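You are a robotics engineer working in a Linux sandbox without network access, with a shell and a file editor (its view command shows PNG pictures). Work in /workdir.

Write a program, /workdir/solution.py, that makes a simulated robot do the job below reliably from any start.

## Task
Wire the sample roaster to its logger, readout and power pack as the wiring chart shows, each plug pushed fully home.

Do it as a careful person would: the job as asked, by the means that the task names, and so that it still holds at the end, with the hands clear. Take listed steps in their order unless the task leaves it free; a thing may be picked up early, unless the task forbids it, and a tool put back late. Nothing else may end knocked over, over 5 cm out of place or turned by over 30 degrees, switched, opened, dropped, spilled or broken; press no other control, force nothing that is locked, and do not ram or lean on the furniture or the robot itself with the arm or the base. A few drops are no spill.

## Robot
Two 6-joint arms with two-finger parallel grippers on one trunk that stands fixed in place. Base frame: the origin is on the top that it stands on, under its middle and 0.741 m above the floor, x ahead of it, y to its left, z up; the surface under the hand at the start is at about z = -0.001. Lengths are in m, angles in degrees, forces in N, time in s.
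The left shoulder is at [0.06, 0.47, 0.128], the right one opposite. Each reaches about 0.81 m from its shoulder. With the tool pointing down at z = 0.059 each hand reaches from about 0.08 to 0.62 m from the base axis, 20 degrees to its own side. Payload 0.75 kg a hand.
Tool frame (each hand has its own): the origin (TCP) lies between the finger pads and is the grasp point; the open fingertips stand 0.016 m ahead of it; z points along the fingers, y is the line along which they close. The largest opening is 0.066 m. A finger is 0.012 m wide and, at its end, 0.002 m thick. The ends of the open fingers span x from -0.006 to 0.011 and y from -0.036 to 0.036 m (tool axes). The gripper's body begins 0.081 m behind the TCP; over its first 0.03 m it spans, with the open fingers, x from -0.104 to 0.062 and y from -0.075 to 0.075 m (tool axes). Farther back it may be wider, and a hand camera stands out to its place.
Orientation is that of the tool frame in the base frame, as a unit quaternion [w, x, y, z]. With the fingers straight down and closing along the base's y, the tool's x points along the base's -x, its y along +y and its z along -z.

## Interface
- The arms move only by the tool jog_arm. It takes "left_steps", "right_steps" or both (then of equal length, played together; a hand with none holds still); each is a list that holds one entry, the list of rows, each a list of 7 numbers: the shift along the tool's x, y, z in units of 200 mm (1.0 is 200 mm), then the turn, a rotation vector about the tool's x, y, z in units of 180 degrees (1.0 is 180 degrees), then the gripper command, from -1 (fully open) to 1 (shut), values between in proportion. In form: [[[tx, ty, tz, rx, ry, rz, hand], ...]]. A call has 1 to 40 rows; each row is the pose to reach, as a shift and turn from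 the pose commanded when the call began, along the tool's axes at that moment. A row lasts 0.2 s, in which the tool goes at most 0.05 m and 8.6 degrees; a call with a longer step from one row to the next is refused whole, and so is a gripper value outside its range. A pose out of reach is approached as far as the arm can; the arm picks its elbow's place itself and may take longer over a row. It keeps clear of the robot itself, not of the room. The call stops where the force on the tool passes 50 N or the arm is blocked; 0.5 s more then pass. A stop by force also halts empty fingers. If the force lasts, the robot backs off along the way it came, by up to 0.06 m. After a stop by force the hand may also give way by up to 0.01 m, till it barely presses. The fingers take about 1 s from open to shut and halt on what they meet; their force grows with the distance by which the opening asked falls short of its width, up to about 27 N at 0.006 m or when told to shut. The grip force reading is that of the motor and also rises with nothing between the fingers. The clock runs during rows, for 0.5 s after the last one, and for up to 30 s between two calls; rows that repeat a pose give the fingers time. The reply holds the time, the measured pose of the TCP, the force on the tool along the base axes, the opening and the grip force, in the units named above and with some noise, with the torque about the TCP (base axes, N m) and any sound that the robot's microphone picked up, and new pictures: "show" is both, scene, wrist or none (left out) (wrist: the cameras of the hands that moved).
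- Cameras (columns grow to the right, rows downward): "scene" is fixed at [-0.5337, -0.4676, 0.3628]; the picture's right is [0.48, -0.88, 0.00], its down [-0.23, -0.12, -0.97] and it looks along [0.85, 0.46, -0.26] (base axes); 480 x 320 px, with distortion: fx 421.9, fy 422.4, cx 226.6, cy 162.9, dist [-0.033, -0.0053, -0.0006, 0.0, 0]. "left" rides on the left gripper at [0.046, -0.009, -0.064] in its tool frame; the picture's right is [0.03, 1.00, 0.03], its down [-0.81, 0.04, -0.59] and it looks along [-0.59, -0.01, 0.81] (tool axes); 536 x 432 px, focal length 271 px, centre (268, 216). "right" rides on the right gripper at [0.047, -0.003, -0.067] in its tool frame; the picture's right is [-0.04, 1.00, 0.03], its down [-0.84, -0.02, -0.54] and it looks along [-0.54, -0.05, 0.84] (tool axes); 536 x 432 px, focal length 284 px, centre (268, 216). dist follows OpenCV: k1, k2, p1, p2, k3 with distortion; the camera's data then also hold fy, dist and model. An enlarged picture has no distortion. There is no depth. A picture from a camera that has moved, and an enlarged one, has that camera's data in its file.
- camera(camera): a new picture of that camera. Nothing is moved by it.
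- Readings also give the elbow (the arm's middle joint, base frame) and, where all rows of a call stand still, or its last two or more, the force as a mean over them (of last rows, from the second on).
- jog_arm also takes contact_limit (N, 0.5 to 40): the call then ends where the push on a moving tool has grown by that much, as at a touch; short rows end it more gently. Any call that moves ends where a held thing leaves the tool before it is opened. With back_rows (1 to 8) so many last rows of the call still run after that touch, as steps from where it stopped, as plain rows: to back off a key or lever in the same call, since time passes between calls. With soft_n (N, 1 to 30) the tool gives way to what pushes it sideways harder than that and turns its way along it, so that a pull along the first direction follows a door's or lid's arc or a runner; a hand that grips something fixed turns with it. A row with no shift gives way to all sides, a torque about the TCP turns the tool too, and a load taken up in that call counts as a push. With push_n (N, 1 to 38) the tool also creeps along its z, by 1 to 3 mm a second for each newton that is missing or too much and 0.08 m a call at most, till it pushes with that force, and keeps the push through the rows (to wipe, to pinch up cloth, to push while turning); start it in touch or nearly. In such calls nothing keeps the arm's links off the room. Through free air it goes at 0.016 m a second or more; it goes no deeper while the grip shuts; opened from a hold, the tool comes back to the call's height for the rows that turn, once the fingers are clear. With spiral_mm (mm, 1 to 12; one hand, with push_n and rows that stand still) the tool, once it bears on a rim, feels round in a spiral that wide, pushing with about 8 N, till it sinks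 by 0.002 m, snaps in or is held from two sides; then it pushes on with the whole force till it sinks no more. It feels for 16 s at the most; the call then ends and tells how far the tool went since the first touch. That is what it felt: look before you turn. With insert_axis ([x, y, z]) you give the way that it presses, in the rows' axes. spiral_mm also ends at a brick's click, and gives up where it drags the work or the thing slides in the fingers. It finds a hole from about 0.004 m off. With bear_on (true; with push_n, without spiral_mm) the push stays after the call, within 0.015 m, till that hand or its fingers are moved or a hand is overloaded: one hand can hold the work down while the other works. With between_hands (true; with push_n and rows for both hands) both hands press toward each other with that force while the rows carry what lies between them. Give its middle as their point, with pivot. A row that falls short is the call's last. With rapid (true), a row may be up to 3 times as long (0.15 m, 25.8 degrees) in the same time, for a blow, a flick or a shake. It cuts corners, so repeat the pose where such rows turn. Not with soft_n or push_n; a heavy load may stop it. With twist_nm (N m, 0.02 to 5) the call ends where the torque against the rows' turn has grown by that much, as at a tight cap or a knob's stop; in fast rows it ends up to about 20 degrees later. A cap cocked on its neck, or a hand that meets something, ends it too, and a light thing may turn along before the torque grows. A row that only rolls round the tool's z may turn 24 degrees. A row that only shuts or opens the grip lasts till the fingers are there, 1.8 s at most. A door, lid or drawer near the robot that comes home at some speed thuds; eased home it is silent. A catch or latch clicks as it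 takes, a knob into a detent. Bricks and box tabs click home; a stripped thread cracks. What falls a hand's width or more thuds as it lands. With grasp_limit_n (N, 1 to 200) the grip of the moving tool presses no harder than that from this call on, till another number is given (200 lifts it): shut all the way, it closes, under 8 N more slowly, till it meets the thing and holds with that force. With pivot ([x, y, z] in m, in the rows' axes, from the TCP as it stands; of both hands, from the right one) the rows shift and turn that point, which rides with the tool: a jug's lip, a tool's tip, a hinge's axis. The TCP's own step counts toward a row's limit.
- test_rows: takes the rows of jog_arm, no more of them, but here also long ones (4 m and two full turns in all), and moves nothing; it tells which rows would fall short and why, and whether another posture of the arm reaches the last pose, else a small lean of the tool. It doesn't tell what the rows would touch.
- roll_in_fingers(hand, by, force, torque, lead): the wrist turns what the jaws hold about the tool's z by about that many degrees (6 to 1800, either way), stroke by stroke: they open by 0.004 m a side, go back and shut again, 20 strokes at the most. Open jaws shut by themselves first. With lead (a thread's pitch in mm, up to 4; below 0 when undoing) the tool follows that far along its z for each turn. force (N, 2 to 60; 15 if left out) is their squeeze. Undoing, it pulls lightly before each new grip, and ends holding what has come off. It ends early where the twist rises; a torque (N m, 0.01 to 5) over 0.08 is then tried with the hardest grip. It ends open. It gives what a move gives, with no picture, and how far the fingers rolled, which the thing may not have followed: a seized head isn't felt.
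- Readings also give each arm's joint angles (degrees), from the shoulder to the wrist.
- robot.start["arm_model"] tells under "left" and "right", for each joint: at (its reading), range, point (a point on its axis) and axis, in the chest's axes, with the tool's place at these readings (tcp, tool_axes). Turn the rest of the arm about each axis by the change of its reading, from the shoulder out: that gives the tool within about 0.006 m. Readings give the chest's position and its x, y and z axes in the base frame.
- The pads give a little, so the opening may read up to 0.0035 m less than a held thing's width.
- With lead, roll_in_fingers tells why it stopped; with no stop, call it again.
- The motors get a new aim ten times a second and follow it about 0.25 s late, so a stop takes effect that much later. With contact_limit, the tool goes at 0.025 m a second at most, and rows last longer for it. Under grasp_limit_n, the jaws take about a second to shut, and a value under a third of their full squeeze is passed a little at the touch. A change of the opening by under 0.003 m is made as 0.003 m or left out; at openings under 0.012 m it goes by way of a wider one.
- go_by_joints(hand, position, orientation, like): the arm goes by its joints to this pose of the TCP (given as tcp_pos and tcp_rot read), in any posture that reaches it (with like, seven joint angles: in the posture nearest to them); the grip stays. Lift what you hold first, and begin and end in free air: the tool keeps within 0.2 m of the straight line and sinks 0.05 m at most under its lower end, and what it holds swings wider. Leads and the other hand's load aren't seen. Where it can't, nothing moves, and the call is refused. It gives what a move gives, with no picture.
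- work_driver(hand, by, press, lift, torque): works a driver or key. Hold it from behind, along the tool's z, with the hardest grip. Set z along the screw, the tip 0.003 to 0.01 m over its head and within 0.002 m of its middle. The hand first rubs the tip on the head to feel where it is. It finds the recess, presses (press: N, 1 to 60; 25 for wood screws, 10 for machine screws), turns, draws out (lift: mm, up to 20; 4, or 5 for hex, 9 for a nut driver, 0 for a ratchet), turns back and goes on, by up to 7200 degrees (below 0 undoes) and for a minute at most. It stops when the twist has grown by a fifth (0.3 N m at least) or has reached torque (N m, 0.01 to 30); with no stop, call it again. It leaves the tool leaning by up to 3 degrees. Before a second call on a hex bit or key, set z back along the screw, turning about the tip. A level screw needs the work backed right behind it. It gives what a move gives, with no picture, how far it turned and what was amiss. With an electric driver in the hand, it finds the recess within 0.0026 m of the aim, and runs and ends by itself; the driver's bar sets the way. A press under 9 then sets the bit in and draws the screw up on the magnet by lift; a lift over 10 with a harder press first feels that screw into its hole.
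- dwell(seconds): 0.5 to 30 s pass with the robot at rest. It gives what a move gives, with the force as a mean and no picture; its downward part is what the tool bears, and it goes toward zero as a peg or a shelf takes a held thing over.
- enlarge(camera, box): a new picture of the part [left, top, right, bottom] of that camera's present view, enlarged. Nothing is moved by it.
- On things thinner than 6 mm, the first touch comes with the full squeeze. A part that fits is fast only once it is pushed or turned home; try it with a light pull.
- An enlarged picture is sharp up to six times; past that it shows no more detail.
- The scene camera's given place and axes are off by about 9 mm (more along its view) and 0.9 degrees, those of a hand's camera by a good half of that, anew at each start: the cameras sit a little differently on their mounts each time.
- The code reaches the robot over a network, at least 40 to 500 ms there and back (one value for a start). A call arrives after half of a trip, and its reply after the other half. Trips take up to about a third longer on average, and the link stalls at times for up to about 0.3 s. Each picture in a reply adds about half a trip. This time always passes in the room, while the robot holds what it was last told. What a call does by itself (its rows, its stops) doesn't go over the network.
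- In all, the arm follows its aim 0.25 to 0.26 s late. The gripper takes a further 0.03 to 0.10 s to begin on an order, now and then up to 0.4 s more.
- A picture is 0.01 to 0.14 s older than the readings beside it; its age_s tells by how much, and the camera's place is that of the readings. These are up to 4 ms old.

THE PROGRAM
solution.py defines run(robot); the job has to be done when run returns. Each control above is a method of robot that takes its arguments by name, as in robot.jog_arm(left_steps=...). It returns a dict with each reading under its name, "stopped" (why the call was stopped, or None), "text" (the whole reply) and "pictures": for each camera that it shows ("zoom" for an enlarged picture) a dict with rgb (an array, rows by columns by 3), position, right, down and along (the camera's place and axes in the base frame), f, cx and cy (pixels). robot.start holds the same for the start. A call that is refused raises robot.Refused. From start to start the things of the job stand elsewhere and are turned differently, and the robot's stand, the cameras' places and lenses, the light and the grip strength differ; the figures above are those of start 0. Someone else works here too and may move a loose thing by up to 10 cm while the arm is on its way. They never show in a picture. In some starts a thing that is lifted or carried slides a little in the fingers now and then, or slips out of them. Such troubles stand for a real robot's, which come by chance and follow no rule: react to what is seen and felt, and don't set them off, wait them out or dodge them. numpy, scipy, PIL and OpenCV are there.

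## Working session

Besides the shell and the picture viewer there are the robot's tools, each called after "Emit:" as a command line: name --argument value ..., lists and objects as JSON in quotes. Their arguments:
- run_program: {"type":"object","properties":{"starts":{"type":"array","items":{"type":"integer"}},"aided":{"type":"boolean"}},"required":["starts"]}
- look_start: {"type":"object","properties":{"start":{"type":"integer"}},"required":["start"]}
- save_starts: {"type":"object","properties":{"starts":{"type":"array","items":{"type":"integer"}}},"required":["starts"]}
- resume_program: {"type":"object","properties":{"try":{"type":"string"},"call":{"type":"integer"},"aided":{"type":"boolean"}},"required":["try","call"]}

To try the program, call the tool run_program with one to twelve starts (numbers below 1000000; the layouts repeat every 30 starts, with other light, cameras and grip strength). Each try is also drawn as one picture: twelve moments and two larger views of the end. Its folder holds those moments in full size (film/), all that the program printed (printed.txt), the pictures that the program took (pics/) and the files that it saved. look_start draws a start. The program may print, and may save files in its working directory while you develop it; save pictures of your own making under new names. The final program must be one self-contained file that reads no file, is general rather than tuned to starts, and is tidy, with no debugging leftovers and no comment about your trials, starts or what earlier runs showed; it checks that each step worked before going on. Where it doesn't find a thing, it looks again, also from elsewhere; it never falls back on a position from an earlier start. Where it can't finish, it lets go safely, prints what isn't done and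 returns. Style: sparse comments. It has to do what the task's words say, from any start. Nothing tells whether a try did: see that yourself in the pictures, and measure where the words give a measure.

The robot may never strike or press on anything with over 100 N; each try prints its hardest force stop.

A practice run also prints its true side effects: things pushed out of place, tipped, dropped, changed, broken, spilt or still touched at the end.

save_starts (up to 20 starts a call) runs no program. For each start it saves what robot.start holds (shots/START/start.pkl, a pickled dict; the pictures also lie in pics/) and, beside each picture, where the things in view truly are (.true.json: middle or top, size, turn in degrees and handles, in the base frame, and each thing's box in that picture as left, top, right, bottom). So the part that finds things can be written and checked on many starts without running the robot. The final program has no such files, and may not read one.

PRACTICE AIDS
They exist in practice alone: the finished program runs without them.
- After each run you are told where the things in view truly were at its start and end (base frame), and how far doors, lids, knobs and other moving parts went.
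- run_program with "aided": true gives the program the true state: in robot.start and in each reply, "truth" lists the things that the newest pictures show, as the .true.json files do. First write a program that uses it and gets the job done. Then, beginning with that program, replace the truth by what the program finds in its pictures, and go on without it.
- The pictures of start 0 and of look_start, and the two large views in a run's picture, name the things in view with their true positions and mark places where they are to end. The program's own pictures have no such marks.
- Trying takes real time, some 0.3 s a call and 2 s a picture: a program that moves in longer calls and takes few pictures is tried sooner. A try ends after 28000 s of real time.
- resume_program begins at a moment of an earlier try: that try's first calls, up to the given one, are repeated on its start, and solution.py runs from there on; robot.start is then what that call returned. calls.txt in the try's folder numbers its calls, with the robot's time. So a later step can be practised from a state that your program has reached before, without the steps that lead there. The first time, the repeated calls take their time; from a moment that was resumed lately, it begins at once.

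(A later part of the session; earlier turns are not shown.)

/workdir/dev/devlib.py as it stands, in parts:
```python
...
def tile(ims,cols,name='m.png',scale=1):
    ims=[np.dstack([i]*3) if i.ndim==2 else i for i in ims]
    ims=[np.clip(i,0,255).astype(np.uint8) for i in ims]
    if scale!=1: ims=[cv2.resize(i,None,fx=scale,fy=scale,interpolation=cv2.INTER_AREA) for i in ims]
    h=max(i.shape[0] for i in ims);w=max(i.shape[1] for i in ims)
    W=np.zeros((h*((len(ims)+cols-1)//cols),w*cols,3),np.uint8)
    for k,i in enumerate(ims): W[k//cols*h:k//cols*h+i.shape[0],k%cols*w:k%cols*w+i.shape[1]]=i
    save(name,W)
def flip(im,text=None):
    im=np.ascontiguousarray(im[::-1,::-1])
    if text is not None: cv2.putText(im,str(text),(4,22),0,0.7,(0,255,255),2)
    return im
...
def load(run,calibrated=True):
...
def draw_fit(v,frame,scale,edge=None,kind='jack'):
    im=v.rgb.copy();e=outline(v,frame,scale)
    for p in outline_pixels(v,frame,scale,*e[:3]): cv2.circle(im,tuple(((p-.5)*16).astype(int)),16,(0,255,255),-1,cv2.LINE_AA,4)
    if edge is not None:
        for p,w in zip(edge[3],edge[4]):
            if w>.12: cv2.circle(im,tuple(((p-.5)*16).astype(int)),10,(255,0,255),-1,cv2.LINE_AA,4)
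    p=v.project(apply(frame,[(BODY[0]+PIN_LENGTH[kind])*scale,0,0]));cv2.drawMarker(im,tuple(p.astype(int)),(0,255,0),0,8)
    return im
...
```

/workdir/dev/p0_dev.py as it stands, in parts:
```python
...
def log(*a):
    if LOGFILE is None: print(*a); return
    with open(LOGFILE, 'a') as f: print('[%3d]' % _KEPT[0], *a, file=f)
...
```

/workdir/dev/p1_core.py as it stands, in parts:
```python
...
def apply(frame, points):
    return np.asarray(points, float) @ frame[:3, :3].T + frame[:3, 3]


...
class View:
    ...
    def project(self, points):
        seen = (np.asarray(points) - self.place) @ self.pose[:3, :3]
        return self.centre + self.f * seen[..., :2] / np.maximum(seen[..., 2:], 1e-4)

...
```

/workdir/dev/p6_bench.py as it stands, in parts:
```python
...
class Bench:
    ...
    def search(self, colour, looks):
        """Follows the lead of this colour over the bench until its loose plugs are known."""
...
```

Emit:
run_program --starts '[120,121,122,123,124,125,126,127,128,129,130,131]' --aided true

```text
start 120: the program ran to its end; ended at 1198 s after 710 calls; force stops 9, the hardest at 60 N; side effects: none; picture: runs/019_start120/film.png
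truly, at the start (base frame, m): red lead middle [0.219, -0.026, 0.001]; red plug middle [0.307, 0.184, 0.005], turned -6.0 degrees; red plug middle [0.16, -0.24, 0.005], turned 179.0 degrees; yellow lead middle [0.156, -0.105, 0.003]; yellow plug middle [0.13, -0.332, 0.005], turned 172.0 degrees; green lead middle [0.282, -0.069, 0.003]; green plug middle [0.375, 0.089, 0.005], turned -51.0 degrees; green plug middle [0.306, -0.235, 0.005], turned -140.0 degrees; blue lead middle [0.245, -0.198, 0.001]; blue plug middle [0.257, -0.045, 0.005], turned -20.0 degrees; blue plug middle [0.201, -0.357, 0.005], turned 147.0 degrees; white lead middle [0.148, -0.127, 0.003]; white plug middle [0.227, 0.05, 0.005], turned -46.0 degrees; white plug middle [0.087, -0.314, 0.005], turned 143.0 degrees; wiring chart middle [0.513, -0.207, 0.165], turned -105.0 degrees; tube cap middle [0.461, 0.39, 0.006], turned -107.0 degrees
truly, at the end (base frame, m): red lead middle [0.327, 0.068, 0.012]; red plug middle [0.441, 0.218, 0.031], turned -103.0 degrees; red plug middle [0.37, -0.038, 0.031], turned -104.0 degrees; yellow lead middle [0.327, 0.008, 0.031]; yellow plug middle [0.427, 0.167, 0.031], turned -103.0 degrees; yellow plug middle [0.359, -0.078, 0.031], turned -105.0 degrees; green lead middle [0.339, 0.071, 0.023]; green plug middle [0.414, 0.117, 0.031], turned 75.0 degrees; green plug middle [0.38, 0.003, 0.031], turned -105.0 degrees; blue lead middle [0.25, -0.179, 0.013]; blue plug middle [0.346, -0.117, 0.03], turned -106.0 degrees; blue plug middle [0.302, -0.28, 0.03], turned -105.0 degrees; white lead middle [0.269, -0.23, 0.03]; white plug middle [0.335, -0.158, 0.031], turned -107.0 degrees; white plug middle [0.269, -0.404, 0.031], turned -109.0 degrees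; tube cap middle [0.222, 0.425, 0.006], turned -73.0 degrees

start 121: the program ran to its end; ended at 884 s after 468 calls; force stops 0; side effects: none; picture: runs/019_start121/film.png
truly, at the start (base frame, m): red lead middle [0.313, 0.047, 0.002]; red plug middle [0.313, 0.279, 0.004], turned 17.0 degrees; red plug middle [0.317, -0.186, 0.005], turned -175.0 degrees; yellow lead middle [0.289, -0.048, -0.001]; yellow plug middle [0.224, 0.177, 0.003], turned 16.0 degrees; yellow plug middle [0.353, -0.274, 0.003], turned -164.0 degrees; green lead middle [0.314, 0.106, -0.001]; green plug middle [0.375, 0.271, 0.003], turned -47.0 degrees; green plug middle [0.352, -0.077, 0.003], turned -156.0 degrees; blue lead middle [0.463, -0.114, -0.001]; blue plug middle [0.455, 0.056, 0.003], turned -7.0 degrees; blue plug middle [0.439, -0.274, 0.003], turned 147.0 degrees; white lead middle [0.258, -0.111, -0.001]; white plug middle [0.218, 0.088, 0.003], turned -2.0 degrees; white plug middle [0.299, -0.309, 0.003], turned -166.0 degrees; wiring chart middle [0.655, -0.066, 0.154], turned -85.0 degrees
truly, at the end (base frame, m): red lead middle [0.338, 0.211, 0.01]; red plug middle [0.436, 0.351, 0.03], turned -85.0 degrees; red plug middle [0.455, 0.086, 0.03], turned -86.0 degrees; yellow lead middle [0.395, 0.11, 0.022]; yellow plug middle [0.44, 0.296, 0.03], turned -84.0 degrees; yellow plug middle [0.459, 0.042, 0.03], turned -85.0 degrees; green lead middle [0.347, 0.182, 0.012]; green plug middle [0.445, 0.244, 0.03], turned -86.0 degrees; green plug middle [0.452, 0.128, 0.03], turned -85.0 degrees; blue lead middle [0.382, -0.082, 0.016]; blue plug middle [0.46, 0.0, 0.03], turned -85.0 degrees; blue plug middle [0.473, -0.166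, 0.029], turned -87.0 degrees; white lead middle [0.412, -0.142, 0.02]; white plug middle [0.464, -0.043, 0.03], turned -86.0 degrees; white plug middle [0.483, -0.295, 0.03], turned -89.0 degrees; tube cap middle [0.306, 0.457, 0.004], turned -125.0 degrees

start 122: the program ran to its end; ended at 1502 s after 778 calls; force stops 2, the hardest at 51 N; side effects: none; picture: runs/019_start122/film.png
truly, at the start (base frame, m): red lead middle [0.294, 0.051, -0.001]; red plug middle [0.282, 0.284, 0.002], turned 7.0 degrees; red plug middle [0.256, -0.156, 0.003], turned 130.0 degrees; yellow lead middle [0.173, -0.04, -0.001]; green lead middle [0.345, 0.01, -0.001]; green plug middle [0.356, 0.204, 0.002], turned -3.0 degrees; green plug middle [0.352, -0.184, 0.002], turned -172.0 degrees; blue lead middle [0.321, -0.128, -0.001]; blue plug middle [0.32, 0.042, 0.003], turned -7.0 degrees; blue plug middle [0.364, -0.293, 0.003], turned -156.0 degrees; white lead middle [0.338, -0.037, 0.0]; white plug middle [0.334, 0.152, 0.002], turned -3.0 degrees; white plug middle [0.379, -0.219, 0.002], turned 165.0 degrees; wiring chart middle [0.582, -0.11, 0.16], turned -92.0 degrees; tube cap middle [0.26, 0.382, 0.003], turned -57.0 degrees; tube cap middle [0.381, 0.417, 0.003], turned -48.0 degrees
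truly, at the end (base frame, m): red lead middle [0.301, 0.161, 0.01]; red plug middle [0.412, 0.289, 0.029], turned -92.0 degrees; red plug middle [0.402, 0.024, 0.029], turned -92.0 degrees; yellow lead middle [0.297, 0.119, 0.01]; yellow plug middle [0.41, 0.235, 0.029], turned -92.0 degrees; yellow plug middle [0.401, -0.019, 0.029], turned -92.0 degrees; green lead middle [0.367, 0.059, 0.016]; green plug middle [0.408, 0.181, 0.029], turned -91.0 degrees; green plug middle [0.403, 0.067, 0.029], turned -92.0 degrees; blue lead middle [0.36, -0.123, 0.013]; blue plug middle [0.391, -0.228, 0.029], turned 84.0 degrees; blue plug middle [0.397, -0.062, 0.03], turned -92.0 degrees; white lead middle [0.362, -0.213, 0.019]; white plug middle [0.395, -0.105, 0.029], turned -90.0 degrees; white plug middle [0.388, -0.359, 0.029], turned 88.0 degrees; tube cap middle [0.204, 0.414, 0.003], turned -115.0 degrees

start 123: the program ran to its end; ended at 876 s after 492 calls; force stops 0; side effects: none; picture: runs/019_start123/film.png
truly, at the start (base frame, m): red lead middle [0.307, 0.14, -0.006]; red plug middle [0.323, -0.09, -0.003], turned 179.0 degrees; yellow lead middle [0.219, -0.141, -0.005]; yellow plug middle [0.248, 0.068, -0.002], turned 27.0 degrees; yellow plug middle [0.167, -0.351, -0.003], turned -153.0 degrees; green lead middle [0.374, 0.041, -0.004]; green plug middle [0.4, 0.229, -0.003], turned -16.0 degrees; green plug middle [0.413, -0.133, -0.001], turned -145.0 degrees; blue lead middle [0.387, -0.125, -0.005]; blue plug middle [0.356, 0.042, -0.002], turned 11.0 degrees; blue plug middle [0.363, -0.283, -0.003], turned 138.0 degrees; white lead middle [0.28, -0.078, -0.006]; white plug middle [0.283, 0.123, -0.003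], turned -1.0 degrees; white plug middle [0.278, -0.279, -0.003], turned 179.0 degrees; wiring chart middle [0.627, -0.09, 0.149], turned -93.0 degrees; tube cap middle [0.435, 0.413, -0.001], turned -57.0 degrees
truly, at the end (base frame, m): red lead middle [0.353, 0.165, 0.005]; red plug middle [0.466, 0.293, 0.022], turned -93.0 degrees; red plug middle [0.45, 0.028, 0.023], turned -93.0 degrees; yellow lead middle [0.348, 0.117, 0.005]; yellow plug middle [0.464, 0.242, 0.022], turned -93.0 degrees; yellow plug middle [0.448, -0.013, 0.023], turned -92.0 degrees; green lead middle [0.364, 0.104, 0.005]; green plug middle [0.462, 0.191, 0.023], turned -92.0 degrees; green plug middle [0.452, 0.069, 0.023], turned -93.0 degrees; blue lead middle [0.357, -0.135, 0.006]; blue plug middle [0.444, -0.053, 0.023], turned -92.0 degrees; blue plug middle [0.436, -0.222, 0.022], turned -94.0 degrees; white lead middle [0.352, -0.226, 0.007]; white plug middle [0.442, -0.094, 0.022], turned -94.0 degrees; white plug middle [0.431, -0.352, 0.022], turned -93.0 degrees; tube cap middle [0.273, 0.399, -0.001], turned -146.0 degrees

start 124: the program ran to its end; ended at 1627 s after 850 calls; force stops 5, the hardest at 70 N; side effects: none; picture: runs/019_start124/film.png
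truly, at the start (base frame, m): red lead middle [0.324, 0.035, -0.002]; red plug middle [0.414, 0.245, 0.001], turned -11.0 degrees; yellow lead middle [0.156, -0.027, -0.003]; yellow plug middle [0.285, 0.144, 0.001], turned -7.0 degrees; yellow plug middle [0.029, -0.183, 0.001], turned -165.0 degrees; green lead middle [0.315, -0.024, -0.002]; green plug middle [0.339, 0.167, 0.001], turned -7.0 degrees; green plug middle [0.285, -0.215, 0.001], turned 170.0 degrees; blue lead middle [0.224, -0.237, -0.001]; blue plug middle [0.252, -0.07, 0.006], turned -3.0 degrees; white lead middle [0.237, -0.109, -0.002]; white plug middle [0.245, 0.083, 0.001], turned 21.0 degrees; wiring chart middle [0.522, -0.255, 0.164], turned -102.0 degrees; tube cap middle [0.242, 0.298, 0.002], turned -149.0 degrees; tube cap middle [0.309, 0.342, 0.002], turned -101.0 degrees; tube cap middle [0.418, 0.341, 0.002], turned -150.0 degrees
truly, at the end (base frame, m): red lead middle [0.349, -0.015, 0.021]; red plug middle [0.429, 0.166, 0.027], turned -100.0 degrees; red plug middle [0.37, -0.093, 0.027], turned -100.0 degrees; yellow lead middle [0.286, 0.021, 0.01]; yellow plug middle [0.418, 0.116, 0.027], turned -102.0 degrees; yellow plug middle [0.361, -0.133, 0.027], turned -102.0 degrees; green lead middle [0.335, -0.031, 0.017]; green plug middle [0.407, 0.064, 0.027], turned -102.0 degrees; green plug middle [0.379, -0.052, 0.027], turned -101.0 degrees; blue lead middle [0.251, -0.24, 0.008]; blue plug middle [0.35, -0.173, 0.025], turned -102.0 degrees; blue plug middle [0.314, -0.339, 0.027], turned -100.0 degrees; white lead middle [0.292, -0.284, 0.027]; white plug middle [0.341, -0.212, 0.027], turned -108.0 degrees; white plug middle [0.285, -0.461, 0.026], turned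 -112.0 degrees; wiring chart middle [0.522, -0.255, 0.164], turned -102.0 degrees
Not done: the white plug for socket 10 from the left is not known to be fully home.

start 125: the program ran to its end; ended at 1448 s after 735 calls; force stops 1, the hardest at 53 N; side effects: none; picture: runs/019_start125/film.png
truly, at the start (base frame, m): red lead middle [0.286, 0.011, -0.004]; red plug middle [0.346, 0.228, -0.001], turned -47.0 degrees; red plug middle [0.26, -0.221, -0.001], turned 168.0 degrees; yellow lead middle [0.117, -0.141, -0.005]; yellow plug middle [0.209, 0.04, -0.001], turned -53.0 degrees; yellow plug middle [0.152, -0.358, -0.001], turned -170.0 degrees; green lead middle [0.391, -0.033, -0.004]; green plug middle [0.399, 0.135, -0.001], turned 40.0 degrees; green plug middle [0.355, -0.208, -0.001], turned -163.0 degrees; blue lead middle [0.315, -0.174, -0.005]; blue plug middle [0.35, -0.009, -0.001], turned 0.0 degrees; blue plug middle [0.301, -0.34, -0.001], turned -167.0 degrees; white lead middle [0.281, -0.127, -0.005]; white plug middle [0.312, 0.048, -0.001], turned 23.0 degrees; white plug middle [0.229, -0.295, -0.001], turned -163.0 degrees; wiring chart middle [0.574, -0.172, 0.143], turned -96.0 degrees
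truly, at the end (base frame, m): red lead middle [0.335, 0.1, 0.008]; red plug middle [0.466, 0.216, 0.026], turned -101.0 degrees; red plug middle [0.415, -0.045, 0.026], turned -101.0 degrees; yellow lead middle [0.325, 0.059, 0.007]; yellow plug middle [0.456, 0.163, 0.026], turned -101.0 degrees; yellow plug middle [0.407, -0.088, 0.026], turned -101.0 degrees; green lead middle [0.402, 0.054, 0.021]; green plug middle [0.446, 0.109, 0.026], turned 79.0 degrees; green plug middle [0.423, -0.002, 0.026], turned -101.0 degrees; blue lead middle [0.299, -0.197, 0.008]; blue plug middle [0.396, -0.13, 0.027], turned -101.0 degrees; blue plug middle [0.365, -0.294, 0.026], turned -100.0 degrees; white lead middle [0.284, -0.273, 0.012]; white plug middle [0.389, -0.172, 0.026], turned -101.0 degrees; white plug middle [0.341, -0.421, 0.026], turned -101.0 degrees; tube cap middle [0.236, 0.462, 0.0], turned -114.0 degrees

start 126: the program ran to its end; ended at 988 s after 524 calls; force stops 2, the hardest at 50 N; side effects: none; picture: runs/019_start126/film.png
truly, at the start (base frame, m): red lead middle [0.222, -0.007, -0.001]; red plug middle [0.287, 0.205, 0.003], turned -42.0 degrees; red plug middle [0.218, -0.236, 0.003], turned 169.0 degrees; yellow lead middle [0.15, -0.077, -0.001]; yellow plug middle [0.197, 0.151, 0.003], turned -12.0 degrees; yellow plug middle [0.103, -0.306, 0.003], turned 168.0 degrees; green lead middle [0.308, -0.022, -0.001]; green plug middle [0.406, 0.11, 0.003], turned -76.0 degrees; green plug middle [0.313, -0.208, 0.003], turned -172.0 degrees; blue lead middle [0.358, -0.134, -0.001]; blue plug middle [0.417, 0.025, 0.003], turned -20.0 degrees; blue plug middle [0.326, -0.299, 0.003], turned 177.0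 degrees; white lead middle [0.165, -0.19, 0.0]; white plug middle [0.139, 0.008, 0.004], turned 17.0 degrees; white plug middle [0.171, -0.391, 0.003], turned -177.0 degrees; wiring chart middle [0.544, -0.243, 0.155], turned -101.0 degrees
truly, at the end (base frame, m): red lead middle [0.312, 0.068, 0.01]; red plug middle [0.443, 0.175, 0.029], turned -101.0 degrees; red plug middle [0.389, -0.084, 0.029], turned -101.0 degrees; yellow lead middle [0.302, 0.003, 0.013]; yellow plug middle [0.434, 0.125, 0.029], turned -100.0 degrees; yellow plug middle [0.381, -0.125, 0.029], turned -101.0 degrees; green lead middle [0.34, -0.027, 0.014]; green plug middle [0.424, 0.074, 0.029], turned -100.0 degrees; green plug middle [0.397, -0.045, 0.029], turned -99.0 degrees; blue lead middle [0.317, -0.202, 0.014]; blue plug middle [0.371, -0.165, 0.029], turned -101.0 degrees; blue plug middle [0.339, -0.33, 0.029], turned -103.0 degrees; white lead middle [0.258, -0.316, 0.01]; white plug middle [0.364, -0.205, 0.028], turned -101.0 degrees; white plug middle [0.315, -0.458, 0.028], turned -101.0 degrees; tube cap middle [0.271, 0.404, 0.004], turned -56.0 degrees

start 127: the program ran to its end; ended at 1092 s after 488 calls; force stops 8, the hardest at 60 N; side effects: none; picture: runs/019_start127/film.png
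truly, at the start (base frame, m): red lead middle [0.309, 0.022, 0.001]; red plug middle [0.356, 0.245, 0.005], turned -30.0 degrees; red plug middle [0.263, -0.205, 0.005], turned 158.0 degrees; yellow lead middle [0.131, 0.106, 0.001]; yellow plug middle [0.25, 0.278, 0.005], turned -53.0 degrees; yellow plug middle [0.155, -0.105, 0.005], turned -157.0 degrees; green lead middle [0.301, -0.072, 0.005]; green plug middle [0.289, 0.121, 0.005], turned -171.0 degrees; green plug middle [0.278, -0.265, 0.005], turned -11.0 degrees; blue lead middle [0.33, -0.278, 0.001]; blue plug middle [0.357, -0.126, 0.005], turned -4.0 degrees; blue plug middle [0.283, -0.438, 0.005], turned 170.0 degrees; white lead middle [0.192, -0.156, 0.001]; white plug middle [0.247, 0.032, 0.005], turned -9.0 degrees; white plug middle [0.229, -0.332, 0.005], turned -135.0 degrees; wiring chart middle [0.544, -0.207, 0.165], turned -104.0 degrees
truly, at the end (base frame, m): red lead middle [0.325, 0.115, 0.013]; red plug middle [0.46, 0.22, 0.032], turned -104.0 degrees; red plug middle [0.396, -0.038, 0.032], turned -104.0 degrees; yellow lead middle [0.309, 0.067, 0.013]; yellow plug middle [0.447, 0.167, 0.031], turned -104.0 degrees; yellow plug middle [0.385, -0.08, 0.032], turned -104.0 degrees; green lead middle [0.319, 0.076, 0.02]; green plug middle [0.434, 0.115, 0.032], turned 76.0 degrees; green plug middle [0.406, 0.004, 0.032], turned 76.0 degrees; blue lead middle [0.272, -0.186, 0.014]; blue plug middle [0.372, -0.122, 0.031], turned -104.0 degrees; blue plug middle [0.332, -0.284, 0.032], turned -104.0 degrees; white lead middle [0.246, -0.271, 0.015]; white plug middle [0.362, -0.164, 0.032], turned -104.0 degrees; white plug middle [0.302, -0.41, 0.032], turned -104.0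 degrees; tube cap middle [0.253, 0.407, 0.006], turned -89.0 degrees

start 128: the program ran to its end; ended at 804 s after 457 calls; force stops 5, the hardest at 64 N; side effects: none; picture: runs/019_start128/film.png
truly, at the start (base frame, m): red lead middle [0.345, 0.034, 0.001]; red plug middle [0.348, 0.254, 0.005], turned -17.0 degrees; red plug middle [0.344, -0.182, 0.005], turned 146.0 degrees; yellow lead middle [0.237, -0.003, 0.001]; yellow plug middle [0.276, 0.224, 0.005], turned -22.0 degrees; yellow plug middle [0.159, -0.212, 0.005], turned 146.0 degrees; green lead middle [0.447, 0.04, 0.001]; green plug middle [0.406, 0.21, 0.005], turned 54.0 degrees; green plug middle [0.432, -0.152, 0.005], turned 180.0 degrees; blue lead middle [0.404, -0.177, 0.001]; blue plug middle [0.399, -0.008, 0.005], turned 1.0 degrees; blue plug middle [0.343, -0.322, 0.005], turned 130.0 degrees; white lead middle [0.275, -0.112, 0.001]; white plug middle [0.269, 0.084, 0.005], turned 5.0 degrees; white plug middle [0.216, -0.297, 0.005], turned 155.0 degrees; tube cap middle [0.262, 0.327, 0.006], turned -64.0 degrees
truly, at the end (base frame, m): red lead middle [0.387, 0.057, 0.014]; red plug middle [0.47, 0.225, 0.031], turned -89.0 degrees; red plug middle [0.468, -0.04, 0.031], turned -88.0 degrees; yellow lead middle [0.362, 0.059, 0.015]; yellow plug middle [0.47, 0.173, 0.031], turned -90.0 degrees; yellow plug middle [0.468, -0.082, 0.031], turned -90.0 degrees; green lead middle [0.381, 0.042, 0.014]; green plug middle [0.47, 0.12, 0.031], turned -90.0 degrees; green plug middle [0.468, 0.002, 0.031], turned -89.0 degrees; blue lead middle [0.411, -0.171, 0.022]; blue plug middle [0.466, -0.124, 0.031], turned -92.0 degrees; blue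 plug middle [0.466, -0.291, 0.03], turned -93.0 degrees; white lead middle [0.386, -0.282, 0.013]; white plug middle [0.466, -0.166, 0.031], turned -89.0 degrees; white plug middle [0.467, -0.421, 0.031], turned -92.0 degrees; tube cap middle [0.215, 0.426, 0.006], turned -74.0 degrees

start 129: the program ran to its end; ended at 1094 s after 581 calls; force stops 0; side effects: none; picture: runs/019_start129/film.png
truly, at the start (base frame, m): red lead middle [0.322, 0.071, -0.004]; red plug middle [0.397, 0.288, 0.0], turned -28.0 degrees; red plug middle [0.242, -0.148, 0.0], turned 158.0 degrees; yellow lead middle [0.21, -0.056, -0.004]; yellow plug middle [0.241, 0.159, 0.0], turned 19.0 degrees; yellow plug middle [0.132, -0.272, 0.0], turned 164.0 degrees; green lead middle [0.34, -0.127, -0.003]; green plug middle [0.388, 0.055, 0.0], turned 7.0 degrees; green plug middle [0.297, -0.316, 0.001], turned 172.0 degrees; blue lead middle [0.312, -0.231, -0.004]; blue plug middle [0.303, -0.062, 0.0], turned 1.0 degrees; blue plug middle [0.33, -0.396, 0.0], turned 176.0 degrees; white lead middle [0.192, -0.085, -0.003]; white plug middle [0.18, 0.108, 0.0], turned -18.0 degrees; white plug middle [0.203, -0.279, 0.0], turned 164.0 degrees; wiring chart middle [0.546, -0.144, 0.16], turned -99.0 degrees
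truly, at the end (base frame, m): red lead middle [0.306, 0.13, 0.008]; red plug middle [0.431, 0.247, 0.026], turned -98.0 degrees; red plug middle [0.391, -0.016, 0.026], turned -98.0 degrees; yellow lead middle [0.297, 0.08, 0.009]; yellow plug middle [0.424, 0.195, 0.026], turned -99.0 degrees; yellow plug middle [0.385, -0.058, 0.026], turned -98.0 degrees; green lead middle [0.315, 0.111, 0.012]; green plug middle [0.416, 0.142, 0.026], turned -98.0 degrees; green plug middle [0.397, 0.026, 0.026], turned -98.0 degrees; blue lead middle [0.282, -0.172, 0.009]; blue plug middle [0.377, -0.099, 0.026], turned -98.0 degrees; blue plug middle [0.353, -0.265, 0.026], turned -98.0 degrees; white lead middle [0.268, -0.247, 0.009]; white plug middle [0.371, -0.141, 0.027], turned -99.0 degrees; white plug middle [0.334, -0.394, 0.025], turned -98.0 degrees; tube cap middle [0.222, 0.38, 0.001], turned -129.0 degrees

start 130: the program ran to its end; ended at 1186 s after 620 calls; force stops 0; side effects: none; picture: runs/019_start130/film.png
truly, at the start (base frame, m): red lead middle [0.368, -0.127, -0.001]; red plug middle [0.335, 0.091, 0.003], turned -12.0 degrees; red plug middle [0.397, -0.347, 0.003], turned -140.0 degrees; yellow lead middle [0.185, -0.081, -0.001]; yellow plug middle [0.207, 0.114, 0.003], turned 46.0 degrees; yellow plug middle [0.101, -0.288, 0.003], turned 175.0 degrees; green lead middle [0.407, -0.058, -0.001]; green plug middle [0.411, 0.124, 0.003], turned -25.0 degrees; green plug middle [0.409, -0.245, 0.003], turned 162.0 degrees; blue lead middle [0.326, -0.197, -0.001]; blue plug middle [0.351, -0.03, 0.003], turned -10.0 degrees; blue plug middle [0.322, -0.359, 0.003], turned -162.0 degrees; white lead middle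 [0.268, -0.012, -0.001]; white plug middle [0.348, 0.167, 0.003], turned -40.0 degrees; white plug middle [0.269, -0.204, 0.003], turned -155.0 degrees; wiring chart middle [0.614, -0.183, 0.148], turned -99.0 degrees
truly, at the end (base frame, m): red lead middle [0.375, 0.101, 0.01]; red plug middle [0.498, 0.233, 0.029], turned -99.0 degrees; red plug middle [0.454, -0.028, 0.029], turned -100.0 degrees; yellow lead middle [0.362, 0.075, 0.01]; yellow plug middle [0.49, 0.181, 0.029], turned -99.0 degrees; yellow plug middle [0.447, -0.07, 0.029], turned -99.0 degrees; green lead middle [0.419, 0.039, 0.016]; green plug middle [0.482, 0.129, 0.029], turned 81.0 degrees; green plug middle [0.46, 0.013, 0.029], turned 92.0 degrees; blue lead middle [0.344, -0.18, 0.014]; blue plug middle [0.437, -0.111, 0.029], turned -99.0 degrees; blue plug middle [0.411, -0.278, 0.029], turned -97.0 degrees; white lead middle [0.327, -0.267, 0.01]; white plug middle [0.431, -0.153, 0.029], turned -99.0 degrees; white plug middle [0.391, -0.405, 0.028], turned -100.0 degrees; tube cap middle [0.269, 0.448, 0.004], turned -123.0 degrees

start 131: the program crashed; ended at 1625 s after 810 calls; force stops 0; side effects: none; picture: runs/019_start131/film.png
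truly, at the start (base frame, m): red lead middle [0.251, -0.041, -0.005]; red plug middle [0.351, 0.13, -0.002], turned -72.0 degrees; red plug middle [0.267, -0.267, -0.002], turned -172.0 degrees; yellow lead middle [0.267, -0.16, -0.006]; green lead middle [0.35, -0.11, -0.005]; green plug middle [0.294, -0.295, -0.002], turned 161.0 degrees; blue lead middle [0.331, -0.203, -0.005]; blue plug middle [0.399, -0.046, -0.002], turned -30.0 degrees; blue plug middle [0.268, -0.359, -0.002], turned 131.0 degrees; white lead middle [0.207, -0.142, -0.006]; white plug middle [0.193, 0.056, -0.002], turned 3.0 degrees; tube cap middle [0.349, 0.415, -0.001], turned -133.0 degrees; tube cap middle [0.391, 0.352, -0.001], turned -139.0 degrees; tube cap middle [0.265, 0.475, -0.001], turned -87.0 degrees; dust cover middle [0.416, 0.635, 0.023], turned -104.0 degrees; lot block middle [0.341, 0.618, 0.014], turned -101.0 degrees
truly, at the end (base frame, m): red lead middle [0.363, 0.082, 0.013]; red plug middle [0.329, 0.009, 0.0], turned -39.0 degrees; yellow lead middle [0.328, -0.027, 0.011]; yellow plug middle [0.452, 0.111, 0.024], turned -103.0 degrees; yellow plug middle [0.388, -0.136, 0.024], turned -103.0 degrees; green lead middle [0.341, 0.053, 0.013]; green plug middle [0.44, 0.06, 0.024], turned -104.0 degrees; green plug middle [0.409, -0.054, 0.024], turned -104.0 degrees; blue lead middle [0.284, -0.225, 0.007]; blue plug middle [0.377, -0.175, 0.024], turned -107.0 degrees; blue plug middle [0.337, -0.338, 0.024], turned -106.0 degrees; white lead middle [0.254, -0.325, 0.006]; white plug middle [0.367, -0.217, 0.024], turned -105.0 degrees; white plug middle [0.306, -0.466, 0.024], turned -104.0 degrees; tube cap middle [0.265, 0.475, -0.001], turned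 -87.0 degrees; tube cap middle [0.349, 0.415, -0.001], turned -133.0 degrees
Traceback (most recent call last):
  File "solution.py", line 1814, in run
    keep('start', start=robot.start); _run(Spy(robot))
                                      ~~~~^^^^^^^^^^^^
  File "solution.py", line 1794, in run
    Wiring(work, Bench(work, views)).wire()
    ~~~~~~~~~~~~~~~~~~~~~~~~~~~~~~~~~~~~~^^
  File "solution.py", line 1774, in wire
    self.serve(plug, socket)
    ~~~~~~~~~~^^^^^^^^^^^^^^
  File "solution.py", line 1718, in serve
    plug = self.bench.inspect(plug, plan.arm_for(socket), (0, -25, 25)[socket.setbacks % 3])
  File "solution.py", line 1213, in inspect
    frame, share = fit_plug([view], plug.frame, self.work.scale, (0.004, 0.004, 0.0015, 0.1, 0.1, 0.12), variants)
                   ~~~~~~~~^^^^^^^^^^^^^^^^^^^^^^^^^^^^^^^^^^^^^^^^^^^^^^^^^^^^^^^^^^^^^^^^^^^^^^^^^^^^^^^^^^^^^^^
  File "solution.py", line 816, in fit_plug
    fit = fit_outline(views, frame, pose(turn(variant[3:]), variant[:3]), scale, np.array(spread), reach)
  File "solution.py", line 794, in fit_outline
    likes = [plug_likeness(view, model(values), scale, free) for view, free in zip(views, frees)]
             ~~~~~~~~~~~~~^^^^^^^^^^^^^^^^^^^^^^^^^^^^^^^^^^
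  File "solution.py", line 741, in plug_likeness
    *edge, per_metre = outline(view, frame, scale)
                       ~~~~~~~^^^^^^^^^^^^^^^^^^^^
  File "solution.py", line 721, in outline
    for part in np.linspace(0.02, 0.98, 2 + int(norm(pixels[b] - pixels[a]) / per_metre / 0.0009)):
                ~~~~~~~~~~~^^^^^^^^^^^^^^^^^^^^^^^^^^^^^^^^^^^^^^^^^^^^^^^^^^^^^^^^^^^^^^^^^^^^^^^
ValueError: Number of samples, -1590, must be non-negative.
```

```bash
cd /workdir && cp -r dev old/dev_v3a; for s in 120 121 122 123 124 125 126 127 128 129 130 131; do echo "$s: $(grep -E '== next|!!|RESULT|lay down|rake|tow |search|unplug|  shove [0-9.]*$' runs/019_start$s/log.txt | sed -E 's/^\[ *[0-9]+\] +//; s/== next (.)[a-z]* /\1/; s/lay down.*/L/; s/rake.*/RAKE/; s/tow .*/TOW/; s/search.*/s/; s/shove.*/SH/; s/!! trouble (.*)/{\1}/; s/the //g; s/plug //' | tr '\n' ' ')"; done
```

```text
120: g3 g2 SH b6 b8 y5 L y5 r4 w7 TOW {right hand has no clear way} r0 SH w7 w9 SH SH unplug L w9 SH SH unplug L w9 SH SH unplug L w9 TOW w9 L w9 SH y1 {yellow is no longer where it was} s s s s s s s s s s s s s y1 L y1 {something is in front of socket for yellow plug} L y1 RESULT ++++++++++ 
121: b6 RAKE b8 L g2 g3 SH b8 b6 SH {right arm did not get where it was sent} r0 r4 TOW w7 y5 w9 r4 y1 L y1 b6 TOW {left arm did not get where it was sent} s b6 SH SH RESULT ++++++++++ 
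122: w7 {right arm cannot reach a pose} w7 g3 TOW g3 TOW g3 {fingers do not get down beside green plug} g3 s g2 b6 L s s s w9 b6 {blue is no longer where it was} s s b8 L b8 L b6 TOW {right arm did not get where it was sent} b6 TOW {right arm did not get where it was sent} r0 b8 L b8 {blue does not lie as it seemed to} s b8 {blue does not lie as it seemed to} r4 b6 {no hand can get at blue plug} b8 TOW b8 L b8 {fingers do not hold blue alone} b8 y1 {fingers do not get down beside yellow plug} b6 y1 L y1 TOW y1 s y5 SH SH SH unplug L w9 SH SH RESULT ++++++++++ 
123: g3 L g3 g2 b6 TOW b8 r4 TOW b6 w7 TOW s r4 SH r0 y1 TOW w9 s s w7 SH SH y5 s s s s y1 L y1 SH SH SH RESULT ++++++++++ 
124: s s s g3 s g2 r4 {no hand can get at red plug} w7 y1 r0 r4 {no hand can get at red plug} r4 {no hand can get at red plug} b8 {right arm did not get where it was sent} b6 r4 b8 TOW s b8 w9 L w9 L w9 L w9 TOW w9 L w9 TOW w9 {something is in front of socket for white plug} L w9 {something is in front of socket for white plug} L w9 {right hand has met something} s s s w9 {has slid too far in fingers} L w9 TOW w9 SH SH unplug {right arm did not get where it was sent} y5 L y5 {something is in front of socket for yellow plug} L y5 SH SH SH {seat of white cannot be seen} {seat of white cannot be seen} {seat of white cannot be seen} {seat of white cannot be seen} {seat of white cannot be seen} {seat of white cannot be seen} {seat of white cannot be seen} {seat of white cannot be seen} {seat of white cannot be seen} {seat of white cannot be seen} {seat of white cannot be seen} {seat of white cannot be seen} {seat of white cannot be seen} {seat of white cannot be seen} {seat of white cannot be seen} {seat of white cannot be seen} {seat of white cannot be seen} {seat of white cannot be seen} {seat of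 white cannot be seen} {seat of white cannot be seen} {seat of white cannot be seen} {seat of white cannot be seen} {seat of white cannot be seen} {seat of white cannot be seen} {seat of white cannot be seen} {seat of white cannot be seen} {seat of white cannot be seen} {seat of white cannot be seen} {seat of white cannot be seen} {seat of white cannot be seen} {seat of white cannot be seen} {seat of white cannot be seen} {seat of white cannot be seen} {seat of white cannot be seen} RESULT +++++++++? 
125: g3 w7 r0 SH b8 g2 L g2 L b6 g2 {fingers do not hold green alone} g2 {fingers do not hold green alone} r4 TOW w9 r4 y5 {something is in front of socket for yellow plug} L y5 g2 TOW g2 TOW g2 {no hand can get at green plug} g2 {no hand can get at green plug} g2 {no hand can get at green plug} y1 SH g2 {no hand can get at green plug} g2 {fingers do not hold green alone} g2 {fingers do not hold green alone} g2 TOW g2 TOW g2 {fingers do not hold green alone} g2 {green does not lie as it seemed to} g2 TOW g2 {fingers do not hold green alone} g2 {fingers do not hold green alone} g2 {fingers do not hold green alone} g2 {fingers do not hold green alone} g2 {fingers do not hold green alone} g2 {fingers do not hold green alone} g2 {fingers do not hold green alone} g2 {fingers do not hold green alone} g2 L g2 TOW g2 L g2 RESULT ++++++++++ 
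126: g3 b6 RAKE b6 RAKE b6 RAKE b6 g2 r0 SH SH b8 RAKE b8 L r4 b8 w9 {fingers do not get down beside white plug} w9 {right arm did not get where it was sent} y1 s y5 w9 TOW w7 L w7 TOW w7 TOW w7 w9 TOW w9 TOW w9 RESULT ++++++++++ 
127: g3 s b8 {no hand can get at blue plug} r4 b6 RAKE b8 L b6 r0 SH g2 w9 SH SH unplug L s s s w9 s s s y5 s s s y1 SH s s s b8 L s s s b8 s s s s s s w7 SH RESULT ++++++++++ 
128: g3 b6 g2 r0 r4 b8 {blue is no longer where it was} s s s w7 s s s y1 b8 TOW b8 L b8 SH SH w9 {white is no longer where it was} s y5 L y5 w9 L w9 SH SH SH SH RESULT ++++++++++ 
129: g3 g2 TOW b8 RAKE g2 {something is in front of socket for green plug} L g2 {something is in front of socket for green plug} L s b6 TOW b8 {blue does not lie as it seemed to} b6 r0 {something is in front of socket for red plug} L g2 r0 {something is in front of socket for red plug} L r4 r0 RAKE b8 w9 s s s r0 s s s y1 {something is in front of socket for yellow plug} L s y5 {left arm did not get where it was sent} L w7 y1 {something is in front of socket for yellow plug} L y5 y1 SH RESULT ++++++++++ 
130: g3 RAKE g3 RAKE g3 TOW r4 {something is in front of socket for red plug} L w7 {something is in front of socket for white plug} L r0 L g3 {something is in front of socket for green plug} L g3 r0 g2 L g2 b8 {something is in front of socket for blue plug} L w9 {something is in front of socket for white plug} L w9 w7 {something is in front of socket for white plug} L b6 {something is in front of socket for blue plug} L b6 {something is in front of socket for blue plug} L b8 {something is in front of socket for blue plug} L b6 w7 b8 r4 y1 L y1 s s s s s s y5 SH RESULT ++++++++++ 
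131: y5 w9 L w9 g2 y1 r4 TOW s b8 SH b6 g3 {green is no longer where it was} s r4 TOW r0 r4 {something is in front of socket for red plug} L s r4 L r4 L r4 L r4 L r4 TOW r4 TOW r4 L r4 TOW r4 TOW r4 L r4 TOW r4 L r4 L r4 TOW r4 TOW r4 TOW r4 {something is in front of socket for red plug} L r4 L r4 TOW r4 TOW g3 TOW g3 r4 {red is no longer where it was} s s s w7 s s r4 TOW s s r4 {no hand can get at red plug} r4 {no hand can get at red plug} r4 {no hand can get at red plug} r4 
```

```bash
cd /workdir && cat > tmp/gaps.py <<'EOF'
import glob,re,sys
for r in sorted(glob.glob(sys.argv[1])):
    out={}
    for l in open(r+'/log.txt'):
        m=re.search(r'gap \w+ (\d) (\S+) (\S+) (\w)',l)
        if m: cur=int(m[1]); out.setdefault(cur,[]).append('%.1f'%float(m[2])+('' if float(m[3])>.85 else '?'))
        elif re.search(r'  shove [\d.]+$',l): out[cur].append('S')
        elif 'shove' in l and 'True' in l: out[cur][-1]='S*'
        elif 'unplug' in l: out[cur].append('U')
        elif '== next' in l: nx=int(l.split()[-1])
        elif 'press' in l and l.strip().endswith('*'): out.setdefault(nx,[]).append('*')
    print(r[-3:],' | '.join(f'{k}:'+' '.join(v).replace('* ','*') for k,v in sorted(out.items())))
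EOF
python3 tmp/gaps.py 'runs/019*'; grep -h 'sight None' runs/019*/log.txt | awk '{print $NF}' | tr '\n' ' '; echo; grep -h 'sight \[' runs/019*/log.txt | awk '{print $NF}' | sort | uniq -c | tr '\n' ' ' | tr -s ' '
```

```text
120 0:*0.8 S 0.9 0.5 | 1:*0.5 | 2:*0.7 S 0.4 0.3 | 3:*0.2 0.1 | 4:*-0.1 0.0 | 5:*0.1 0.2 | 6:*0.4 0.4 | 7:*0.3 0.1 | 8:*-0.1 0.3 | 9:*0.8 S 1.1 S 1.4 U *2.1 S 1.6 S 1.3 U *1.6 S 1.6 S 1.4 U *0.7 S 0.9 0.6
121 0:*-0.1 -0.0 0.1 | 1:*-0.0 -0.0 | 2:*-0.4 -0.0 0.1 | 3:*0.9 S -0.1 -0.1 -0.0 | 4:*0.2 0.3 0.5 | 5:*-0.1 -0.1 0.0 | 6:*0.8 S *-0.5 | 7:*-0.2 -0.1 -0.2 | 8:*-0.2 0.1 0.7 S 1.2 S 1.2 | 9:*0.4 0.4 0.4
122 0:*-0.1 0.2 0.2 | 1:*0.2 0.3 | 2:*0.3 0.7 S 0.7 0.7 S 0.7 | 3:*0.0 0.6 | 4:*0.2 0.2 0.2 | 5:*-0.2 -0.1 | 6:*-0.2 -0.3 | 7:*0.0 1.5 S 0.7 | 8:*0.5 0.7 | 9:*0.6 1.2 S 1.2 S 1.3 U *0.3
123 0:*0.7 0.9 S 0.4 | 1:*0.7 S 0.5 | 2:*-0.1 0.2 | 3:*-0.1 0.1 | 4:*1.1 S 0.2 0.0 | 5:*-0.1 0.2 | 6:*0.0 0.2 | 7:*1.6 S 1.0 S 1.0 1.0 S 0.6 | 8:*0.7 0.6 | 9:*0.1 0.3
124 0:*0.6 0.6 | 1:*0.2 0.0 | 2:*0.0 0.1 | 3:*-0.2 -0.1 | 4:*0.4 0.2 | 5:*-0.3 | 6:*-0.2 0.9 S 1.0 S 0.9 | 7:*0.1 0.6 | 8:*0.1 0.9 S 0.1 | 9:*0.8 S 2.4 S 2.9 U 3.1? 3.2? -2.2? -2.4? 3.3? -2.2? -2.4? 3.3? -2.2? -1.1? 3.3? 3.2? 2.9? 3.3? -2.2? -1.0? 3.3? 3.2? 3.1? 3.3? 3.3? -2.4? 3.2? -2.2? -2.4? 3.3? 3.2? -2.4? 3.2? 3.2? -2.4? 3.2? 3.3? -2.4? 3.3? 3.3? 3.0? 3.3? -2.2? -1.1? 3.3? 3.3? 2.9? 3.3? 3.2? -2.4? 3.2? -2.2? 3.1? 3.3? 3.2? -1.0? 3.2? 3.3? -2.4? 3.3? -2.2? -1.1? 3.2? 3.3? -2.4? 3.2? 3.2? -2.4? 3.3? 3.3? -2.4? 3.3? 3.2? 2.1? 3.3? 3.2? 2.0? 3.3? 3.3? -2.4? 3.3? 3.3? -1.1? 3.2? 3.3? -1.1? 3.2? -2.2? 2.9? 3.3? 3.3? 3.0? 3.2? -2.2? -2.4? 3.3? 3.2? 3.1? 3.2? 3.2? 2.9? 3.3? 3.3? 3.2? 3.3? -2.2?
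125 0:*1.3 S 0.7 0.3 | 1:*1.6 S 0.6 0.4 | 2:*0.1 | 3:*-0.1 0.3 | 4:*-0.1 -0.1 | 5:*-0.2 -0.0 | 6:*-0.2 0.0 | 7:*0.1 0.1 | 8:*0.1 0.2 | 9:*0.2 0.0
126 0:*1.4 S 1.1 S 0.8 0.6 | 1:*-0.2 0.1 | 2:*0.0 0.2 | 3:*0.0 0.2 | 4:*0.1 0.3 | 5:*0.3 0.4 | 6:*-0.1 -0.1 | 7:*0.2 0.3 | 8:*-0.0 0.2 | 9:*0.4
127 0:*1.5 S 0.6 0.5 | 1:*1.1 S 0.8 0.7 S 0.7 | 2:*-0.0 -0.0 | 3:*-0.1 0.3 | 4:*-0.1 0.1 | 5:*0.1 0.1 | 6:*0.1 0.2 | 7:*0.2 | 8:*0.2 0.3 | 9:*1.3 S 1.3 S 1.4 U *-0.0 0.0
128 0:*-0.5 -0.3 | 1:*-0.4 -0.2 | 2:*-0.3 -0.2 | 3:*-0.3 -0.1 | 4:*0.7 0.8 S 0.8 | 5:*0.0 0.1 | 6:*0.0 0.3 | 7:*0.3 0.7 | 8:*1.1 S 1.2 S 1.1 0.9 S 1.0 S 1.1 | 9:*1.5 S 0.7
129 0:*0.5 0.6 | 1:*-0.2 | 2:*0.3 0.6 | 3:*-0.2 -0.0 | 4:*0.2 0.5 | 5:*-0.0 0.1 | 6:*-0.0 0.1 | 7:*-0.0 0.0 | 8:*0.1 0.1 | 9:*0.2 1.0 S 1.0
130 0:*-0.2 0.3 | 1:*-0.1 0.1 | 2:*-0.1 0.0 | 3:*-0.2 0.1 | 4:*0.2 0.1 | 5:*1.1 S -0.0 | 6:*-0.1 0.6 | 7:*-0.0 -0.0 | 8:*0.2 0.2 | 9:*0.7 0.5
131 0:*-0.0 | 1:*0.5 | 2:*-0.1 | 3:*-0.0 | 5:*0.2 | 6:*-0.1 | 7:*-0.1 | 8:*0.9 S 0.7 | 9:*-0.1
0.64 0.55 0.89 0.65 0.33 0.76 0.92 0.81 0.76 0.8 0.71 0.45 0.61 0.41 0.48 0.58 0.44 0.58 0.52 0.41 0.71 0.54 0.67 0.69 0.68 0.77 0.75 0.94 0.79 0.94 0.82 0.92 0.97 
 1 0.84 1 0.87 1 0.93 3 0.94 8 0.95 22 0.96 48 0.97 31 0.98 3 0.99 
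```

```bash
cd /workdir && grep -n 'gap white 9' runs/019_start120/log.txt | head -14;  grep -n 'gap blue 8' runs/019_start128/log.txt;  grep -n 'gap white 9' runs/019_start124/log.txt | head -6; awk '/== next white 9/{c++} c==1' runs/019_start120/log.txt | cut -c1-190
```

```text
182:[ 90]   gap white 9 0.78 0.97 right
189:[ 91]   gap white 9 1.09 0.97 right
196:[ 92]   gap white 9 1.36 0.96 right
223:[101]   gap white 9 2.1 0.95 right
233:[102]   gap white 9 1.6 0.94 right
244:[103]   gap white 9 1.31 0.97 right
268:[112]   gap white 9 1.61 0.94 right
279:[113]   gap white 9 1.56 0.93 right
291:[114]   gap white 9 1.42 0.95 right
325:[132]   gap white 9 0.71 0.98 right
332:[133]   gap white 9 0.91 0.96 right
401:[174]   gap white 9 0.59 0.93 right
142:[ 86]   gap blue 8 1.08 1.0 right
149:[ 87]   gap blue 8 1.2 0.99 right
157:[ 88]   gap blue 8 1.05 0.99 right
249:[125]   gap blue 8 0.86 1.0 right
256:[126]   gap blue 8 1.03 0.99 right
264:[127]   gap blue 8 1.09 0.99 right
265:[160]   gap white 9 0.81 0.91 right
274:[161]   gap white 9 2.41 0.94 right
286:[162]   gap white 9 2.94 0.94 right
365:[193]   gap white 9 3.12 0.29 right
367:[194]   gap white 9 3.24 0.36 right
369:[195]   gap white 9 -2.25 0.4 right
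[ 84] == next white 9
[ 85] inspect white [ 0.0816 -0.2734  0.0045] -72 0.98 d [-0.224  0.007]
[ 86] grip 0.09 right 20 0 False winding -56
[ 86]   hover [-0.5  1.1  1.5] [-0.02 -0.    1.  ] 0.96 z 8.8
[ 87]   hover [-0.1 -0.2 -0.3] [-0.02  0.    1.  ] 0.98 z 8.5
[ 88]   miss [-0.7 -0.4 -0. ]
[ 88]   shut 15.1
[ 88]   held [ 3.3 -0.6 16.2] [-0.1 -0.  -1.2] 0.89
[ 90]   sight [ 0.   -0.29 -0.12] 0.97
[ 90]     before [-3.3  2.1 -0.5] for 0.1 -0.0 -0.1
[ 90]     advance [ 0.2  0.  -1.2] for 0.1 -0.0 -0.1
[ 90]     press 10 [ 0.7 -0.1 -0.9] 
[ 90]     before [-4.7 -0.   0.3] for -0.1 0.0 0.4
[ 90]     advance [0.4 0.3 0.1] for -0.1 0.0 0.4
[ 90]     press 10 [1.5 0.6 0. ] 
[ 90]     press 17.5 [ 6.2 -0.   0.5] 
[ 90]     press 17.5 [8.1 0.1 0.5] *
[ 90]   label [-0.    0.06 -0.1 ] 0.94
[ 90]   gap white 9 0.78 0.97 right
[ 91]   down [ 0.5 -1.4  0.4]
[ 91]   shove 5.3
[ 91]     shove 12 [-4.   0.2  2.1] False
[ 91]     shove 20 [-3.9  0.5  2.1] False
[ 91]     shove 27 [-3.9  0.8  0.7] False
[ 91]   label [0.   0.04 0.14] 0.94
[ 91]   gap white 9 1.09 0.97 right
[ 92]   down [0.7 0.1 1. ]
[ 92]   shove 5.5
[ 92]     shove 12 [-3.5  0.8 -0.2] False
[ 92]     shove 20 [-3.4  0.8  0.3] False
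[ 92]     shove 27 [-3.2  1.   0.2] False
[ 92]   label [ 0.   -0.17 -0.33] 0.94
[ 92]   gap white 9 1.36 0.96 right
[ 93] unplug
[ 93]   down [-0.9  0.3  1.3]
[ 93]    ~ 615.8 ['heard: pop']
[ 93]   held [ 0.5 -0.5 17.7] [ 0.4  2.6 -0.3] 0.85
[ 94] lay down [ 0.2204 -0.3099  0.0033] -16
```

```bash
cd /workdir && cat > tmp/pk.py <<'EOF'
exec(open('/workdir/dev/devlib.py').read())
# python3 tmp/pk.py RUNNO start:k,k-k start:k ...   (RAW=1: no overlay; COLS, SC)
out=[]
for a in sys.argv[2:]:
    s,l=a.split(':'); arms,R=load(f'/workdir/runs/{sys.argv[1]}_start{s}'); ks=[]
    for b in l.split(','):
        b=list(map(int,b.split('-'))); ks+=range(b[0],b[-1]+1)
    for k in ks:
        t,vs,d=R[k]
        for v in vs:
            im=v.rgb.copy()
            if 'plug' in d and not os.environ.get('RAW'):
                try: im=draw_fit(v,d['plug'],d['scale'])
                except Exception: pass
            for c,f in d.get('plugs',[]):
                p=v.project(apply(f,[[0,0,0],[.025,0,0]])).astype(int)
                if np.abs(p).max()<3000: cv2.arrowedLine(im,tuple(p[0]),tuple(p[1]),(255,0,255),1)
            out.append((im,f'{s}:{k} {t}'))
n=len(out); size=(520,420) if n<=6 else (400,322) if n<=12 else (320,258)
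tile([flip(cv2.resize(i,size,interpolation=cv2.INTER_AREA),t) for i,t in out],min(n,3) if n<=6 else 4 if n<=12 else 5)
EOF
python3 tmp/pk.py 019 120:90,92,101,103,174 128:86,127 124:160,161,162,193,195 && echo ok
```

```text
ok
```

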